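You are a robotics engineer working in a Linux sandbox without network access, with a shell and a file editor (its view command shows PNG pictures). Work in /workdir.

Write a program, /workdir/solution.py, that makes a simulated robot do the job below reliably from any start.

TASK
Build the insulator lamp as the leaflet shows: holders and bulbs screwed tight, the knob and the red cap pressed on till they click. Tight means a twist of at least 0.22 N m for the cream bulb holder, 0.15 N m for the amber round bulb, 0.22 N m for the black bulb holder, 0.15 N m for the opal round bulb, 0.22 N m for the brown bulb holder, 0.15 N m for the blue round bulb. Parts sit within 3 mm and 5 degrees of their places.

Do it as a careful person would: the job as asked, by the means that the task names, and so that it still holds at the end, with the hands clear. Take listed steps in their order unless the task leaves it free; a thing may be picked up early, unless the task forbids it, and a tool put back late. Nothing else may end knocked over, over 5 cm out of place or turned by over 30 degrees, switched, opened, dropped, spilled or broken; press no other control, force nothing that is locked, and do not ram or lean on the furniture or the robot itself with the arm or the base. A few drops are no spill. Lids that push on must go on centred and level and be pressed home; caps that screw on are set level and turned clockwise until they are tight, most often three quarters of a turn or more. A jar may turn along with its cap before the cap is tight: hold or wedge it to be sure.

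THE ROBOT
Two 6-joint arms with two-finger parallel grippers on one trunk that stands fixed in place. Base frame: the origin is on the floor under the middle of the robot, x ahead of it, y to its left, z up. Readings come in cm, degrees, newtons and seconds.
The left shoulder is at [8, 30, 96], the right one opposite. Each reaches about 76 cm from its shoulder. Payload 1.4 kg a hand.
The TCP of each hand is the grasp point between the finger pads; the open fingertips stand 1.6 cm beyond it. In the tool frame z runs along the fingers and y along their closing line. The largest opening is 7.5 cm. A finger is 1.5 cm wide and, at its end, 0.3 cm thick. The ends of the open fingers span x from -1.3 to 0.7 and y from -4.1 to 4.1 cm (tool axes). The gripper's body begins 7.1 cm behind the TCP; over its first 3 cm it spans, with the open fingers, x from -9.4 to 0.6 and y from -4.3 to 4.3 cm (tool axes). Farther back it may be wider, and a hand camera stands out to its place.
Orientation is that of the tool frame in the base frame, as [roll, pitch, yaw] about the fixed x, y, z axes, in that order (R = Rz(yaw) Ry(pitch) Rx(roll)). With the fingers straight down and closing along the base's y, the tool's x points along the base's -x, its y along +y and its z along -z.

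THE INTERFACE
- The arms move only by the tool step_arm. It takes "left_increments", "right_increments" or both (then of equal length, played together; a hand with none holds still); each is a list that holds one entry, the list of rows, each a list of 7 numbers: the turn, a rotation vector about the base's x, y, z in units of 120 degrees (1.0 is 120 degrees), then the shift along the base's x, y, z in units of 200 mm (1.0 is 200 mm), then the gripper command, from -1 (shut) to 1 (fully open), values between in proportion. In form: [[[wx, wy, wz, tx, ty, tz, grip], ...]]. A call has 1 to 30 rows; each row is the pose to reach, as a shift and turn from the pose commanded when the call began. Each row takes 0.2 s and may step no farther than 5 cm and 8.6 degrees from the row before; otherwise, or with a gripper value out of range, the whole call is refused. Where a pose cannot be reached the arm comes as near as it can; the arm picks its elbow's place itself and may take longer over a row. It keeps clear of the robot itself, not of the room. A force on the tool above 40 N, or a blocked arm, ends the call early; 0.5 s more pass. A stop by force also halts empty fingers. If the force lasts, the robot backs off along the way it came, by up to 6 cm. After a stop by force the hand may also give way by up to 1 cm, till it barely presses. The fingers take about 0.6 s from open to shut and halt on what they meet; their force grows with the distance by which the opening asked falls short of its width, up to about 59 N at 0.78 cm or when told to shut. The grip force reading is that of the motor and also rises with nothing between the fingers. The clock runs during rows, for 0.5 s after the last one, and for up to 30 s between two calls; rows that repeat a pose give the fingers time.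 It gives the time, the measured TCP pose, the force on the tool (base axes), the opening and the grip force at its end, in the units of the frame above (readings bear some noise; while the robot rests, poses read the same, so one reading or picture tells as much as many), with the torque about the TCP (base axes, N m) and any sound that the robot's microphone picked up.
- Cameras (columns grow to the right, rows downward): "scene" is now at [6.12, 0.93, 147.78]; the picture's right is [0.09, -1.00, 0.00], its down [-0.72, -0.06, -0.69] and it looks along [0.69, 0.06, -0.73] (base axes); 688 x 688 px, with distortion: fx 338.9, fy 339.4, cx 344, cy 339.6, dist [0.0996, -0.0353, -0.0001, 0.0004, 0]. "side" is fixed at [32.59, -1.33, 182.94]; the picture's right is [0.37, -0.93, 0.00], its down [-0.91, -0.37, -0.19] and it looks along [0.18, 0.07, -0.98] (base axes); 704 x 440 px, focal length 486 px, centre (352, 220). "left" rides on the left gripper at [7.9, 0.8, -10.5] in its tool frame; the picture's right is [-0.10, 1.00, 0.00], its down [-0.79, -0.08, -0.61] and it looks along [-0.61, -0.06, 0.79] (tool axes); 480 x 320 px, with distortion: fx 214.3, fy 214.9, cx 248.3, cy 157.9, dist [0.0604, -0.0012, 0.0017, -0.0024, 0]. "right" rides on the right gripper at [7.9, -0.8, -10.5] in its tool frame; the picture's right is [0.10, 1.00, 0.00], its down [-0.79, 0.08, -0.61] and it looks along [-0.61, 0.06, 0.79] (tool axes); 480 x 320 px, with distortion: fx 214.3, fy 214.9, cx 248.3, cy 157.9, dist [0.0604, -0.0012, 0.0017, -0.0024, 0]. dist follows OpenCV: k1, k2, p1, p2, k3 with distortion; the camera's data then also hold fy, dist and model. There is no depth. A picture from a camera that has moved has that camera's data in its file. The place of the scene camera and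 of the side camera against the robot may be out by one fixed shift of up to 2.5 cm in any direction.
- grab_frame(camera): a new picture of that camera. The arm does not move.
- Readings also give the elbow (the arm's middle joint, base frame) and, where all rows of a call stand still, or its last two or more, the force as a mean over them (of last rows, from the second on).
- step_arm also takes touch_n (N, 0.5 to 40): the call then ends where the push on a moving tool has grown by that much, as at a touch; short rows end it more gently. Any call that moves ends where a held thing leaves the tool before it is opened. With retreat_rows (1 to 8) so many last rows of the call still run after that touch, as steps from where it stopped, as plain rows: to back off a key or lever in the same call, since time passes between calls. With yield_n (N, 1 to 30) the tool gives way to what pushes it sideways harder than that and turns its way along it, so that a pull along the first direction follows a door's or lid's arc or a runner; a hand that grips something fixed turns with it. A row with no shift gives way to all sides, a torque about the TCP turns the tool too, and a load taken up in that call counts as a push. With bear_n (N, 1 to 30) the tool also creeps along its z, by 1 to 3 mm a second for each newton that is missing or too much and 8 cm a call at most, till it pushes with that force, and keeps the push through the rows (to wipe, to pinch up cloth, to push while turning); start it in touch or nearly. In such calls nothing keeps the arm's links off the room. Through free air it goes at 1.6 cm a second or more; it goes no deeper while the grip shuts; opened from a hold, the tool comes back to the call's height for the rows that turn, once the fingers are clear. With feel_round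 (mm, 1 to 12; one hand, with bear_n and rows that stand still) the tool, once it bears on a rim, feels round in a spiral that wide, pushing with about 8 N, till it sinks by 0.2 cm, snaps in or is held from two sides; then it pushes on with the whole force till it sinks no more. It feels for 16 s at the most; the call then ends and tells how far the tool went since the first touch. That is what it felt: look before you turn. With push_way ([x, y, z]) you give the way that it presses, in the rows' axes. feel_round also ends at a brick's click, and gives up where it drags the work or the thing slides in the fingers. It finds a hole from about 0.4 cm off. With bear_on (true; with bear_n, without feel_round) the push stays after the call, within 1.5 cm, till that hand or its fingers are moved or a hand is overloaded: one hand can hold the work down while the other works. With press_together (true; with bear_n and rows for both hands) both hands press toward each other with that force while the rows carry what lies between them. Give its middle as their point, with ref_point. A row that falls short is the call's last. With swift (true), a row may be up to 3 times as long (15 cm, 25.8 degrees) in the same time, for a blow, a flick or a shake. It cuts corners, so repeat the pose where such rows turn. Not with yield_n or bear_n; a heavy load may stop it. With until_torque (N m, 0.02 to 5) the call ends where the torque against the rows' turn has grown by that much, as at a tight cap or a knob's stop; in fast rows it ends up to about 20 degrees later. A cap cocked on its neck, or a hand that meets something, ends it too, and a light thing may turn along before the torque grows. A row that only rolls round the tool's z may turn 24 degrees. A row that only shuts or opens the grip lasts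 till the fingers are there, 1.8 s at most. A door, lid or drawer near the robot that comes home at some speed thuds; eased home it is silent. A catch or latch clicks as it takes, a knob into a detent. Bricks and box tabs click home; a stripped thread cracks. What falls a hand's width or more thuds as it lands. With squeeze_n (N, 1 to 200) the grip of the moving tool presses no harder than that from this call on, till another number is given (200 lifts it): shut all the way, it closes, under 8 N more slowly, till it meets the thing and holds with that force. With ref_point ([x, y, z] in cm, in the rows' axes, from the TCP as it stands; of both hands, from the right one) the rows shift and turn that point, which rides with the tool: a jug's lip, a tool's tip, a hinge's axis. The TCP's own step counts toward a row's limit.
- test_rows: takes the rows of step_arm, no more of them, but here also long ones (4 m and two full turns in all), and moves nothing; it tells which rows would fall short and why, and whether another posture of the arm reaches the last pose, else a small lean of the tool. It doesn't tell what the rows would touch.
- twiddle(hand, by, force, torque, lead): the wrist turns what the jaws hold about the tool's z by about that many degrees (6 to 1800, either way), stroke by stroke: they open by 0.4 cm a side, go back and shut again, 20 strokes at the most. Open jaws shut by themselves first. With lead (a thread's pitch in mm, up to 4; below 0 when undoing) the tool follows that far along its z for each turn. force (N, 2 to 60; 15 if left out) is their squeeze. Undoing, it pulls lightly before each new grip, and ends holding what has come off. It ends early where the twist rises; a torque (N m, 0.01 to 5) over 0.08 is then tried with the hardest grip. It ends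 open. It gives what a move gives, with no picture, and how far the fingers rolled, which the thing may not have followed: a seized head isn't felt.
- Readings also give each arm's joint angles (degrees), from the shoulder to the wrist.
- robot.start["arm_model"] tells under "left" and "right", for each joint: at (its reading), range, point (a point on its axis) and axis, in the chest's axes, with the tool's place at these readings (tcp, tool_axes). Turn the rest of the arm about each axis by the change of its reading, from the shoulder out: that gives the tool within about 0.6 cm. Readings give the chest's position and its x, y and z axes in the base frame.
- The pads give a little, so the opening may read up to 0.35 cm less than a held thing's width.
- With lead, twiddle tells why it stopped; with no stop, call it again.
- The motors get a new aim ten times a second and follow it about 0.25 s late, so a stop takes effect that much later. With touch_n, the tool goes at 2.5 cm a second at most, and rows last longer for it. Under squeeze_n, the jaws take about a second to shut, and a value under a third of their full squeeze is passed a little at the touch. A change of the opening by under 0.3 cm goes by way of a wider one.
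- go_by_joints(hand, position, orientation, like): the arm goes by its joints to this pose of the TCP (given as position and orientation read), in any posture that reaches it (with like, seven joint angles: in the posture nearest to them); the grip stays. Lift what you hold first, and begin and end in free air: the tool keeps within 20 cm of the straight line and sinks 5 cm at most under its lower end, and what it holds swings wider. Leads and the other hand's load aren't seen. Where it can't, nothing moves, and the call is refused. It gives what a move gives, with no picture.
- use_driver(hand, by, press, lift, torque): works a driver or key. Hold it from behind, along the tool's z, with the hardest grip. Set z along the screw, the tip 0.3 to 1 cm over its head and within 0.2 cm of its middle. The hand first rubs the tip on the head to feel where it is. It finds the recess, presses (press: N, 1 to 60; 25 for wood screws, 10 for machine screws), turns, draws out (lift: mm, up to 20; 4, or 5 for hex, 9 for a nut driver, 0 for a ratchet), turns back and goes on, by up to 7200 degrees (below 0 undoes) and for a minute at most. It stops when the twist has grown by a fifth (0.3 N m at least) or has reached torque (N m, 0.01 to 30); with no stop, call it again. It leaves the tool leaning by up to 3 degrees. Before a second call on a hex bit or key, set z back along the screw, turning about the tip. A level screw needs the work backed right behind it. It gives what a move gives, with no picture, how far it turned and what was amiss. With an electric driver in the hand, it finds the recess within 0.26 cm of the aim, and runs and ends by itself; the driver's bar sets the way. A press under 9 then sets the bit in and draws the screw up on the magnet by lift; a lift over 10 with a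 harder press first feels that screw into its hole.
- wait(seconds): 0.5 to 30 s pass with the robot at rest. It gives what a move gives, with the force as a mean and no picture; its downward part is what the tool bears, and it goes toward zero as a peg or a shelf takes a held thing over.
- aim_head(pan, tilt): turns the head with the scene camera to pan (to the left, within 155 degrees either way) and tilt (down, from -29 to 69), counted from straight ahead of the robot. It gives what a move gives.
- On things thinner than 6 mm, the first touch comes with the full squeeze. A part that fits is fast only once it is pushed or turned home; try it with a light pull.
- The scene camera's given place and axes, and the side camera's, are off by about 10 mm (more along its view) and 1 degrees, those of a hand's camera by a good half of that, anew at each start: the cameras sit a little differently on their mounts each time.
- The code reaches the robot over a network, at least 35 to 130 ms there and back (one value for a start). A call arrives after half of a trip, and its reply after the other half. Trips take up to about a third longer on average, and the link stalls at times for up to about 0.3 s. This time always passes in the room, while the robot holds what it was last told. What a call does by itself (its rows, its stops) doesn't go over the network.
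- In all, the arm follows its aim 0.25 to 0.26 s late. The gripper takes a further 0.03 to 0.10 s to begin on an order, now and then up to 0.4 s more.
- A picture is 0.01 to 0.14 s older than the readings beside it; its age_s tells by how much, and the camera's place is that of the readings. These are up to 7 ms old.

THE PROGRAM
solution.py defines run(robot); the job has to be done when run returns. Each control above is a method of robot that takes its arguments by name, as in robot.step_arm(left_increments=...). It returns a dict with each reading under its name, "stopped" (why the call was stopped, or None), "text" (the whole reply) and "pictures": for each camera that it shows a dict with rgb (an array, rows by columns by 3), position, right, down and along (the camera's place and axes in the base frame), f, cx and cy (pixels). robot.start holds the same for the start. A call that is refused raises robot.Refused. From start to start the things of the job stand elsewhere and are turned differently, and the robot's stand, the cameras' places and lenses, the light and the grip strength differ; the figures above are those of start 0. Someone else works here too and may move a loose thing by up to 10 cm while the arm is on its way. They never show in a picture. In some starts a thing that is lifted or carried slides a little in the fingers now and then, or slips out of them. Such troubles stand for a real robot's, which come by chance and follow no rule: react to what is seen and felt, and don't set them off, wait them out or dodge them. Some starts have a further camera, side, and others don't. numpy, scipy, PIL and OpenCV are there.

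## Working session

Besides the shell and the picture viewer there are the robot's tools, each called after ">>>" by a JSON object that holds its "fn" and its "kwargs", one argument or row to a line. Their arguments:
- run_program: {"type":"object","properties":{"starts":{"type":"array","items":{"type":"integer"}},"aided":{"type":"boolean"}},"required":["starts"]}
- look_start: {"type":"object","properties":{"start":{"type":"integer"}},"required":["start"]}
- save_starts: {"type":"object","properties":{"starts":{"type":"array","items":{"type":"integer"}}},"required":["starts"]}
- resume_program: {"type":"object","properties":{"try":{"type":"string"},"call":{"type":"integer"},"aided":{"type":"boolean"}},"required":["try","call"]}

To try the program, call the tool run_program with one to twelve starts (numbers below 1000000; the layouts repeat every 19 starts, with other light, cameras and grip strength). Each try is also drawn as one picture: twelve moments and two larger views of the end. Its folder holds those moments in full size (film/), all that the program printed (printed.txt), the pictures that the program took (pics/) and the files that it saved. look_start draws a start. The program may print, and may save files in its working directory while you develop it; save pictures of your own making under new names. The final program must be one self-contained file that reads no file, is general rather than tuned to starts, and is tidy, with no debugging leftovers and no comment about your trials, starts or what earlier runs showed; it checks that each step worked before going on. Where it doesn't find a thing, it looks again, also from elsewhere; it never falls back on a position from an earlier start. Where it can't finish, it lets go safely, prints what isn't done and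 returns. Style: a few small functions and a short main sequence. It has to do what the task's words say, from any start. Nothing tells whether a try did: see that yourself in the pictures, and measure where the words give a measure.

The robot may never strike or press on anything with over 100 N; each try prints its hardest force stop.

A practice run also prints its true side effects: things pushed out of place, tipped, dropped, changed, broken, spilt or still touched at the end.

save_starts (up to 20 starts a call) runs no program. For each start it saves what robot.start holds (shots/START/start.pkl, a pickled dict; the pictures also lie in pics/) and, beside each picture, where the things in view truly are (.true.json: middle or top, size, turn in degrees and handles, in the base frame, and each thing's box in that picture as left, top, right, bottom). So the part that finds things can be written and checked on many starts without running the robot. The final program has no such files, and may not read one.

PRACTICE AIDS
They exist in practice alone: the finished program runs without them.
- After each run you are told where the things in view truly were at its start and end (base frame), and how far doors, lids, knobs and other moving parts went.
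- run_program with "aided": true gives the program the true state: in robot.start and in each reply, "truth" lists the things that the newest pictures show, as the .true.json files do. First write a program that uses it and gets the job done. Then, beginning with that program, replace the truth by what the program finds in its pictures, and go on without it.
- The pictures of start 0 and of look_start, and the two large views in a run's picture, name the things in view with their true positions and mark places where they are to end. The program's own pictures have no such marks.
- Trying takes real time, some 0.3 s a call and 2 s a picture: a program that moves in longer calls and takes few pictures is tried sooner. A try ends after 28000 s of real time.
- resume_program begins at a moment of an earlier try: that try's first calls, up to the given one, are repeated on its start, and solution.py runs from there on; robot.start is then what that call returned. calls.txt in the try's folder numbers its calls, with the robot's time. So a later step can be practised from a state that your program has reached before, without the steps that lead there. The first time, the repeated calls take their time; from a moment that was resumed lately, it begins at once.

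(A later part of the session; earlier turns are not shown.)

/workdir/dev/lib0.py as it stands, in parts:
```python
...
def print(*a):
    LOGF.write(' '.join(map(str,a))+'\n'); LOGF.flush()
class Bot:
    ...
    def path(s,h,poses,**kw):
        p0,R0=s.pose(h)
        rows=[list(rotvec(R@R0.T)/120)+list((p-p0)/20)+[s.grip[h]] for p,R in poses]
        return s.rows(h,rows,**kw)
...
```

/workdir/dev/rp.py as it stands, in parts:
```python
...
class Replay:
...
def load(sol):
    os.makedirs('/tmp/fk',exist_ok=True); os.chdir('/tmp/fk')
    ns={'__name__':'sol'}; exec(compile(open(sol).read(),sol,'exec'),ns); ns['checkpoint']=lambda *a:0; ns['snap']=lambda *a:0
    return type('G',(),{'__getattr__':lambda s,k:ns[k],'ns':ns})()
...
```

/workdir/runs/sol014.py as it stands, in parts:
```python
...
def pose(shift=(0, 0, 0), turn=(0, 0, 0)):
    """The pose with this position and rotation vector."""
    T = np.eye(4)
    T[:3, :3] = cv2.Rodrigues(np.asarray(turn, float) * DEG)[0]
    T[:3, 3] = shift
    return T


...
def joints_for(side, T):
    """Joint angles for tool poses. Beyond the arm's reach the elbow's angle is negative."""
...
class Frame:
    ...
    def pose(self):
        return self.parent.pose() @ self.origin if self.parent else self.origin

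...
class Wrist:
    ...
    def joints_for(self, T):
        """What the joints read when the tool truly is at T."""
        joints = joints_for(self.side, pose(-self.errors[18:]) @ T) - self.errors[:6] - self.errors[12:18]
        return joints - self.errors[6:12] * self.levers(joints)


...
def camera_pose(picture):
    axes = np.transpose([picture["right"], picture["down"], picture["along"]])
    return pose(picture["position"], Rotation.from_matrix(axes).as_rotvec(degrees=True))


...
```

```bash
cd /workdir && for s in 29 31 32 34 37 38; do echo "--- $s"; grep -B2 -A4 "TROUBLE" runs/014_start$s/dbg.txt | grep -vE "sink|lined|offset|^--|does not go|no hand|CHECK|^FIT" | cut -c1-175 | head -14; done; grep -hc moving runs/014_*/dbg.txt | tr '\n' ' '; grep -h "SLID" -A1 runs/014_*/dbg.txt | grep held | cut -c1-130;  grep -h "heard" runs/014_*/dbg.txt | sed 's/.*heard/heard/' | sort | uniq -c
```

```text
--- 29
   #181 > stopped in row 1 (right hand): the held thing left the tool; the commanded pose is now the measured one
TROUBLE brass cup the brass cup slipped out of the fingers
  found brass cup [30.53 14.67 74.  ]
PICK brass cup right [30.53 14.67 74.  ] cost 1.86 tilt 50 yaw 65
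  look #188 q 0.58 m 0.46 s 1.00 [30.52 14.66 74.  ] err[0.02 0.06 0.  ] tilt 0 z 74.0 base err[-0.18 -0.05] rc83 bk77 bb62 bc79 n12
  at [-0.13  0.04 -0.02] 0.58 #193 t316 F[ 1.   1.4 -1.4] T[ 0.02 -0.01 -0.03] w5.73 g0.0
--- 31
  down [38.4  12.38 74.16] [-0.95 -1.  ] [-0.26  0.18  0.   -0.1  -0.05 -0.27] #334 t488 F[-0.1  0.4  1.7] T[-0.07  0.01 -0.03] w2.46 g47.0
  look #338 q 0.82 m 0.60 s 1.00 [38.45 12.46 74.  ]  rc76 bb87 n9
PICK black knob right [38.46 12.48 74.  ] cost 0.86 tilt 30 yaw 50
  look #344 q 0.78 m 0.68 s 1.00 [38.45 12.5  74.  ]  rc81 bb84 n10
  at [0.04 0.06 0.14] 0.80 #352 t518 F[0.2 0.7 0. ] T[ 0.01 -0.01  0.  ] w3.76 g0.0
  held #355 q 0.94/0.94 moved [ 0.01 -0.    0.09] [-0.04  0.11] axis [-0.05  0.28]  rc79 bb81 n8
  down [42.26 10.25 74.14] [-0.31 -0.49] [-0.16  0.14  0.   -0.05 -0.07 -0.25] #615 t889 F[-0.8 -0.5  1.8] T[-0.04  0.02  0.03] w2.46 g47.2
  look #619 q 0.79 m 0.60 s 1.00 [42.38 10.35 74.  ]  rc86 bb71 n9
PICK black knob right [42.39 10.36 74.  ] cost 0.86 tilt 30 yaw 45
  look #625 q 0.75 m 0.64 s 1.00 [42.42 10.39 74.  ]  rc91 bb75 n10
  at [-0.02 -0.05  0.12] 0.81 #630 t916 F[-0.2 -1.2  0.7] T[0.02 0.01 0.01] w3.76 g0.0
  held #633 q 0.85/0.88 moved [-0.07  0.    0.08] [ 0.03 -0.61] axis [0.19 0.03]  rc85 bb76 n8
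PICK white insulator left [60.8  34.05 74.  ] cost 0.01 tilt 40 yaw 2
  look #867 q 0.55 m 0.53 s 0.89 [60.36 34.16 74.  ] err[-0.04  0.56 -0.  ] tilt 0 z 74.0 base err[0.3  0.28]  n2
--- 32
  held #249 q 0.74/0.75 moved [-0.02  0.    0.  ] [-0.03  0.2 ] axis [ 0.83 -1.47] err[ 0.15  0.88 -0.75] tilt 2 z 90.1 base err[0.34 0.55] bb33 n4
TROUBLE brass cup the base is not where it was
SET DOWN brass cup [38.  8. 74.] cost 1.95 0 False
  held #252 q 0.68/0.75 moved [-0.03  0.    0.02] [-0.05 -0.35] axis [-0.94  0.42] err[ 1.58 -0.57  1.25] tilt 3 z 79.5 base err[0.34 0.55] bk62 rc24 bb14 bc18 bc32 n15
  held #254 q 0.72/0.75 moved [-0.02 -0.    0.01] [-0.03 -0.16] axis [-0.74  0.31] err[0.35 0.43 0.03] tilt 1 z 76.4 base err[0.28 0.58] bk92 rc84 bb72 bc63 bc77 n13
  down [38.62  7.74 74.01] [-1.36  0.8 ] [ 0.29  0.42 -0.   -0.19  0.06 -0.1 ] #258 t389 F[-1.   0.   1.1] T[-0.04  0.01 -0.01] w4.38 g51.8
  held #347 q 0.64/0.72 moved [-0.05  0.    0.01] [-0.1   1.28] axis [ 3.56 -1.23] err[-0.92  1.19 -2.7 ] tilt 1 z 92.7 base err[0.41 0.56] bc15 bb13 n5
TROUBLE white insulator the base is not where it was
SET DOWN white insulator [46.  0. 74.] cost 0.01 0 False
  held #350 q 0.73/0.73 moved [-0.03  0.   -0.  ] [0.04 0.4 ] axis [-0.84  0.17] err[0.37 0.49 0.06] tilt 1 z 81.4 base err[0.44 0.55] bk78 bc58 bc63 bb69 rc91 n13
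  held #352 q 0.68/0.68 moved [-0.01  0.    0.  ] [0.01 0.06] axis [-0.86  0.14] err[0.31 0.51 0.09] tilt 1 z 76.4 base err[0.44 0.55] bk86 bc78 bb75 bc61 rc85 n14
  down [46.36 -0.15 74.08] [-0.97  0.42] [ 0.12  0.18  0.   -0.06  0.13 -0.17] #356 t532 F[0.2 0.  1. ] T[0.06 0.07 0.  ] w4.21 g51.8
--- 34
PICK brass cup right [ 44.37 -50.41  74.  ] cost 1.52 tilt 50 yaw -9
  look #153 q 0.23 m 0.20 s 1.00 [ 44.36 -50.4   74.  ] err[-11.94 -61.    -4.2 ] tilt 0 z 78.2 base err[-0.14 -0.19]  n4
TROUBLE brass cup the brass cup or a neighbour is not where it was
PICK brass cup right [34.23 19.92 74.  ] cost 1.52 tilt 50 yaw 40
  look #160 q 0.58 m 0.48 s 1.00 [34.15 19.8  74.  ] err[-0.25 -0.2   0.  ] tilt 0 z 74.0 base err[-0.16 -0.21] bc69 bb76 n7
  at [0.07 0.07 0.07] 0.60 #168 t277 F[-0.3 -0.4  0.1] T[ 0.03  0.02 -0.04] w5.68 g0.0
  held #171 q 0.65/0.63 moved [-0.03 -0.01  0.09] [-0.87  0.88] axis [0.2  1.97] err[-0.65 -0.55  0.1 ] tilt 1 z 79.5 base err[-0.25 -0.3 ] bc65 bb77 n6
PICK brass cup right [ 44.2  -50.49  74.  ] cost 2.09 tilt 35 yaw 56
  look #263 q 0.26 m 0.22 s 1.00 [ 44.19 -50.48  74.  ] err[-13.91 -51.08  -4.2 ] tilt 0 z 78.2 base err[-0.29 -0.31] bb79 bc71 n13
TROUBLE brass cup the brass cup or a neighbour is not where it was
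PICK brass cup right [ 44.23 -50.56  74.  ] cost 3.51 tilt 30 yaw -119
  look #269 q 0.32 m 0.27 s 1.00 [ 44.22 -50.56  74.  ] err[-13.88 -51.16  -4.2 ] tilt 0 z 78.2 base err[-0.28 -0.3 ]  n2
TROUBLE brass cup the brass cup or a neighbour is not where it was
PICK brass cup right [ 44.23 -50.6   74.  ] cost 4.29 tilt 35 yaw -14
--- 37
  look #60 q 0.82 m 0.79 s 1.00 [32.03 12.01 74.  ]  bb77 n11
  look #64 q 0.03 m 0.01 s 1.00 [32.02 11.93 74.  ]  bb97 n6
TROUBLE black knob the black knob is not between the fingers
  doubt black knob [32.03 11.93 74.  ] 0.01 0.00
  found black knob [26.95 13.22 74.  ]
PICK black knob left [26.95 13.22 74.  ] cost 2.32 tilt 25 yaw -75
  look #70 q 0.88 m 0.83 s 1.00 [26.98 13.19 74.  ]  bb69 rc94 n12
--- 38
PICK brown insulator left [67.7  35.23 74.  ] cost 0.02 tilt 35 yaw 6
  look #252 q 0.30 m 0.10 s 1.00 [67.7  35.23 74.  ] err[ 0.4   0.03 -0.  ] tilt 0 z 74.0 base err[ 0.1  -0.07] bc18 bb18 n4
TROUBLE brown insulator the brown insulator or a neighbour is not where it was
PICK brown insulator left [67.6  35.22 74.  ] cost 1.47 tilt 40 yaw -39
  look #258 q 0.73 m 0.60 s 0.94 [67.73 35.16 74.  ] err[ 0.43 -0.04 -0.  ] tilt 0 z 74.0 base err[ 0.14 -0.06] bc71 rc86 bc57 bb75 bk89 bc69 n9
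  at [-0.03  0.    0.02] 0.72 #264 t357 F[-1.4 -0.9 -0.3] T[-0.01  0.02 -0.01] w5.55 g0.0
  held #267 q 0.72/0.74 moved [-0.17  0.   -0.06] [0.25 0.96] axis [ 2.68 -0.11] err[ 0.45 -0.01 -0.1 ] tilt 2 z 78.6 base err[ 0.15 -0.09] bc64 rc74 bc46 bb67 bk86 bc68 n10
  held #269 q 0.72/0.76 moved [ 0.03  0.01 -0.  ] [ 0.24 -0.21] axis [ 1.26 -1.72] err[-0.66  0.05 -1.4 ] tilt 2 z 87.0 base err[ 0.15 -0.09] bc14 bc10 bb24 bc18 n5
TROUBLE brown insulator the base is not where it was
SET DOWN brown insulator [ 46. -14.  74.] cost 0.01 0 False
  held #272 q 0.67/0.68 moved [ 0.02  0.   -0.01] [ 0.06 -0.12] axis [-0.3   0.01] err[ 0.1  -0.14 -0.  ] tilt 1 z 80.3 base err[ 0.16 -0.08]  n5
  held #274 q 0.76/0.80 moved [-0.    0.01  0.01] [ 0.15 -0.22] axis [-0.18 -0.3 ] err[ 0.08 -0.09 -0.1 ] tilt 0 z 76.1 base err[ 0.17 -0.08]  n5
  down [ 45.91 -14.06  74.01] [-0.13  0.3 ] [ 0.01  0.01  0.2   0.13  0.12 -0.11] #276 t374 F[ 0.  -0.4 -1.2] T[ 0.02  0.01 -0.02] w4.35 g45.0
0 7 6 3 1 6 2 0 3 5   held #118 q 0.65/0.77 moved [-0.77 -0.08  0.15] [0.11 1.49] axis [0.87 0.63] err[-0.43 -0.61  0.23] tilt 1 z 92.0 base err[-0.06
  held #372 q 0.33/0.69 moved [-0.67 -0.08  0.09] [-1.27 13.04] axis [10.82 -5.71] err[0.03 0.17 0.16] tilt 9 z 87.4 base err[0.08
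  held #271 q 0.25/0.63 moved [-0.06  0.   -0.25] [0.29 1.01] axis [ 0.94 -0.8 ] err[-0.49  0.17  0.18] tilt 1 z 79.8 base err[-0.
  held #378 q 0.06/0.69 moved [-0.34 -0.01 -0.37] [-0.2   4.78] axis [ 4.91 -2.6 ] err[-0.37  0.19  0.09] tilt 1 z 88.8 base err[-
      7 heard: pop
     26 heard: snap
```

```bash
cd /workdir && cat > /tmp/t.py <<'E'
import sys; sys.path.insert(0,'/workdir/dev')
from rp import *
G=load('/workdir/runs/sol014.py'); from scipy.spatial.transform import Rotation
def rp(r,h): return G.pose(r[h+'_position'],Rotation.from_euler('xyz',r[h+'_orientation'],degrees=True).as_rotvec(degrees=True))
for st,N in ((32,347),(32,252),(38,269),(38,252)):
    R=Replay(f'/workdir/runs/014_start{st}'); S=R.start; M={h:G.inv(rp(S,h))@G.camera_pose(S['pictures'][h]) for h in G.SIDE}
    h=[t[2]['camera'] for t in R.T if t[0]==N][0]; print('---',st,N,h)
    for n,k,kw,r,cam in R.T:
        if N-4<=n<=N+1:
            if k=='grab_frame': T=cam@G.inv(M[kw['camera']]); print(n,'pic',T[:3,3],G.joints_for(h,T),json.load(open(R.files[n][:-4]+'.json'))['age_s'])
            else:
                W=np.array(kw[h+'_increments'][0]); print(n,len(W),'rows dt %.2f'%(r['clock']-last['clock']),'want',rp(last,h)[:3,3]+W[-1,3:6]*20,'got',r[h+'_position'],G.joints_for(h,rp(r,h)),r[h+'_force'],[a for a in r if 'row' in a or 'short' in a])
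        if k!='grab_frame': last=r
E
python /tmp/t.py; grep -h -A1 moving runs/014_*/dbg.txt | grep moving | head -40 | tr '\n' ' ' | sed 's/ *moving//g'
```

```text
--- 32 347 left
343 1 rows dt 1.70 want [58.03 32.41 76.77] got [58.01, 32.36, 76.72] [ 2.66 47.1  80.14 16.55 -0.18 -1.48] [-1.3, 0.2, 3.1] []
344 5 rows dt 1.60 want [58.03 32.36 82.72] got [57.4, 32.32, 81.44] [ 2.63 41.18 77.53 26.88 -0.25 -1.54] [0.2, -1.1, -0.6] []
345 pic [57.41 32.31 81.45] [ 2.62 41.24 77.37 27.07 -0.26 -1.53] 0.1
346 15 rows dt 4.00 want [59.41  5.72 94.32] got [59.17, 6.14, 92.94] [-23.87  58.62  18.04  70.84   1.01  -0.14] [4.6, -2.1, -0.3] []
347 pic [59.2   6.08 93.  ] [-23.93  58.67  17.85  70.83   0.91  -0.22] 0.107
348 2 rows dt 1.50 want [59.17  6.14 93.15] got [59.48, 5.97, 93.1] [-23.9   59.24  16.74  70.82   0.99  -0.17] [1.4, -1.0, -0.8] []
--- 32 252 left
248 16 rows dt 4.40 want [59.63 -4.3  89.91] got [59.71, -4.09, 90.07] [-32.03  61.74  23.48  51.61   1.92   1.94] [2.8, -2.2, 0.3] []
249 pic [59.67 -4.13 90.11] [-32.08  61.76  23.34  51.79   1.92   1.88] 0.077
250 3 rows dt 1.70 want [59.71 -4.09 92.99] got [59.53, -4.02, 91.84] [-32.06  65.05  12.44  60.35   1.98   1.96] [3.6, -3.3, -0.2] []
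251 11 rows dt 3.10 want [37.71  8.55 80.4 ] got [37.13, 8.93, 81.26] [-33.66  14.5  128.71  -8.2    1.08   0.38] [-0.2, 0.5, 0.3] []
252 pic [37.12  8.86 81.32] [-33.77  14.42 128.58  -7.98   1.     0.28] 0.082
253 5 rows dt 2.60 want [37.69  8.63 76.33] got [38.33, 8.2, 76.91] [-33.53  26.67 126.62 -18.09   1.16   0.27] [0.8, -0.3, -0.7] []
--- 38 269 left
265 1 rows dt 1.20 want [67.32 35.74 78.86] got [67.29, 35.78, 78.85] [10.56 69.44 32.03 45.69 29.06 41.2 ] [-1.2, -0.4, -0.1] []
266 4 rows dt 1.40 want [67.32 35.78 84.85] got [66.82, 35.7, 83.61] [10.56 67.27 24.81 56.66 29.05 41.13] [-0.6, -0.1, -1.0] []
267 pic [66.89 35.62 83.62] [10.49 67.45 24.47 56.73 29.09 41.03] 0.021
268 11 rows dt 3.30 want [64.24 20.06 91.92] got [64.33, 20.26, 90.88] [-9.71 45.23 52.24 38.92 -0.65  0.57] [5.0, -0.4, -0.6] []
269 pic [64.41 20.19 90.93] [-9.78 45.39 51.9  39.01 -0.74  0.42] 0.039
270 4 rows dt 1.90 want [64.35 20.26 95.47] got [64.33, 20.31, 96.75] [-9.63 42.88 43.87 47.95 -0.59  0.4 ] [-4.2, 0.4, -2.8] []
--- 38 252 left
248 4 rows dt 1.50 want [63.63 -0.81 87.81] got [63.76, -0.8, 87.94] [-26.82  56.05  45.87  23.91   6.21   4.89] [4.0, -1.9, -0.1] []
249 pic [63.83 -0.93 87.95] [-26.9   56.3   45.46  23.94   6.12   4.75] 0.016
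250 pic [63.82 -0.93 87.91] [-26.91  56.34  45.46  23.96   6.12   4.75] 0.029
251 19 rows dt 5.80 want [67.24 35.28 85.12] got [66.23, 34.94, 82.62] [ 4.68 61.14 38.04 45.22 -0.48 -1.64] [6.2, 0.8, -0.5] []
252 pic [66.27 34.92 82.71] [ 4.65 61.09 37.98 45.22 -0.55 -1.74] 0.02
253 1 rows dt 1.90 want [66.23 34.94 82.62] got [66.79, 34.98, 83.94] [ 4.67 59.93 38.19 44.27 -0.5  -1.69] [-1.3, 0.7, -0.5] []
 [-0.07 -0.09 -0.22] [ 0.16  0.04 -0.02] [-0.03 -0.13  0.03] [0.12 0.03 0.13] [0.12 0.01 0.13] [ 0.07 -0.05  0.1 ] [ 0.01 -0.17  0.01] [0.08 0.1  0.01] [-0.08  0.1   0.04] [-0.1   0.12  0.02] [0.09 0.06 0.11] [-0.07  0.2   0.05] [0.02 0.14 0.02] [-0.12  0.01 -0.19] [-0.05  0.15 -0.02] [ 0.06 -0.11  0.03] [ 0.04  0.14 -0.12] [ 0.14 -0.02 -0.05] [ 0.11 -0.03 -0.07] [ 0.04 -0.1  -0.06] [ 0.11 -0.08 -0.02] [ 0.11 -0.07 -0.06] [ 0.12 -0.04 -0.02] [-0.11  0.1   0.05] [-0.04  0.02 -0.21] [-0.11  0.14 -0.03] [ 0.11 -0.13 -0.02] [-0.01 -0.13  0.02] [-0.05 -0.14 -0.05] [ 0.07 -0.1   0.04] [ 0.08 -0.16  0.01] [ 0.05 -0.09 -0.1 ] [ 0.07 -0.13  0.01] 
```

```bash
cd /workdir && cat > /tmp/t.py <<'E'
import sys; sys.path.insert(0,'/workdir/dev')
from rp import *
G=load('/workdir/runs/sol014.py'); from scipy.spatial.transform import Rotation
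def rp(r,h): return G.pose(r[h+'_position'],Rotation.from_euler('xyz',r[h+'_orientation'],degrees=True).as_rotvec(degrees=True))
out=[]
for st in range(29,39):
    run=f'/workdir/runs/014_start{st}'; R=Replay(run); T={t[0]:t for t in R.T}
    for l in open(run+'/dbg.txt'):
        m=re.match(r'  held #(\d+).*?err\[(.*?)\] tilt.*base err\[(.*?)\]',l)
        if not m: continue
        n=int(m[1]); e=np.array(m[2].split(),float); e[:2]-=np.array(m[3].split(),float)
        k=n-1
        while T[k][1]!='step_arm': k-=1
        j=k-1
        while T[j][1]!='step_arm': j-=1
        h=T[n][2]['camera']; W=np.array(T[k][2][h+'_increments'][0]); r=T[k][3]
        out.append((G.norm(e),st,n,len(W),json.load(open(R.files[n][:-4]+'.json'))['age_s'],e,np.array(r[h+'_force']),np.array(r.get(h+'_mean force',[0,0,0])),rp(T[j][3],h)[:3,3]+W[-1,3:6]*20-r[h+'_position'],G.joints_for(h,rp(r,h))[1:3]))
out.sort(key=lambda o:-o[0]); print(len(out),np.percentile([o[0] for o in out],[50,80,90,95]))
for o in out[:16]: print('%.2f'%o[0],*o[1:])
print('long moves:',np.percentile([o[0] for o in out if o[3]>8],[50,80,90,95]),'short:',np.percentile([o[0] for o in out if o[3]<=8],[50,80,90,95,99]))
E
python /tmp/t.py
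```

```text
289 [0.18 0.29 0.42 0.76]
5.06 29 180 5 0.105 [-0.28 -0.09  5.05] [-0.2  0.2  0.4] [0 0 0] [0.17 0.38 0.92] [34.64 99.48]
3.08 32 347 15 0.107 [-1.33  0.63 -2.7 ] [ 4.6 -2.1 -0.3] [ 0.55 -0.36 -0.67] [ 0.24 -0.42  1.38] [58.62 18.04]
2.09 32 252 11 0.082 [ 1.24 -1.12  1.25] [-0.2  0.5  0.3] [-0.38  0.33  0.16] [ 0.58 -0.38 -0.86] [ 14.5  128.71]
1.62 38 269 11 0.039 [-0.81  0.14 -1.4 ] [ 5.  -0.4 -0.6] [ 3.22 -0.48 -0.64] [-0.09 -0.2   1.04] [45.23 52.24]
0.92 29 146 3 0.134 [-0.44 -0.78  0.19] [ 0.7  0.8 -0.7] [ 0.63  0.75 -1.27] [-0.2  -0.02 -0.22] [42.89 54.69]
0.90 29 158 3 0.111 [-0.47 -0.76  0.13] [-1.5 -2.6 -1.4] [0 0 0] [0.09 0.13 1.23] [44.8  56.18]
0.89 29 144 3 0.125 [-0.37 -0.78  0.2 ] [ 0.6 -0.5 -1.1] [0 0 0] [0.2  0.28 1.44] [44.57 57.18]
0.88 29 148 4 0.123 [-0.48 -0.72  0.14] [ 0.8  0.1 -0.3] [0 0 0] [ 0.06  0.03 -0.82] [42.78 56.58]
0.86 29 132 3 0.126 [-0.4  -0.75  0.15] [-0.1 -0.1 -1.1] [-0.42 -0.75 -1.13] [ 0.14 -0.12 -0.1 ] [43.34 53.66]
0.84 32 249 16 0.077 [-0.19  0.33 -0.75] [ 2.8 -2.2  0.3] [-0.27  0.17 -0.37] [-0.08 -0.21 -0.16] [61.74 23.48]
0.83 29 130 3 0.124 [-0.47 -0.65  0.2 ] [-0.6  0.2 -1.3] [0 0 0] [-0.07  0.06  0.87] [45.26 54.06]
0.81 29 134 3 0.117 [-0.41 -0.68  0.15] [-0.2 -1.4 -0.8] [0 0 0] [ 0.06  0.07 -0.42] [43.26 56.24]
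0.80 29 120 4 0.105 [-0.48 -0.6   0.22] [ 0.4 -0.5 -0.6] [0 0 0] [-0.11 -0.13 -0.28] [44.08 55.19]
0.80 29 118 15 0.126 [-0.37 -0.67  0.23] [-0.5 -1.  -0.7] [-1.57 -2.02 -1.14] [ 0.23 -0.08 -0.28] [43.14 51.65]
0.80 29 160 11 0.105 [ 0.03 -0.77  0.2 ] [ 0.5  0.3 -0.4] [ 0.03 -0.09 -0.05] [-0.09 -0.23 -1.09] [33.02 99.16]
0.71 29 162 5 0.128 [ 0.09 -0.68  0.19] [-0.2  0.4  0.2] [0 0 0] [0.08 0.09 0.03] [ 40.63 101.58]
long moves: [0.16 0.25 0.38 0.8 ] short: [0.19 0.29 0.44 0.68 0.9 ]
```

```bash
cd /workdir && wc -l src/*.py && cat mk.sh && cat dev/r.py
```

```text
  222 src/a_geom.py
  372 src/b_world.py
  170 src/c_find.py
  117 src/d_arm.py
  204 src/e_plan.py
   99 src/g_cell.py
  281 src/h_hand.py
   59 src/m_main.py
   74 src/z_dev.py
 1598 total
#!/bin/bash
cd /workdir; cat src/[a-y]_*.py src/z_dev.py "$@" > solution.py; python -m py_compile solution.py
ATTEMPTS=4
def run(robot): dev_run(robot,range(11))
```

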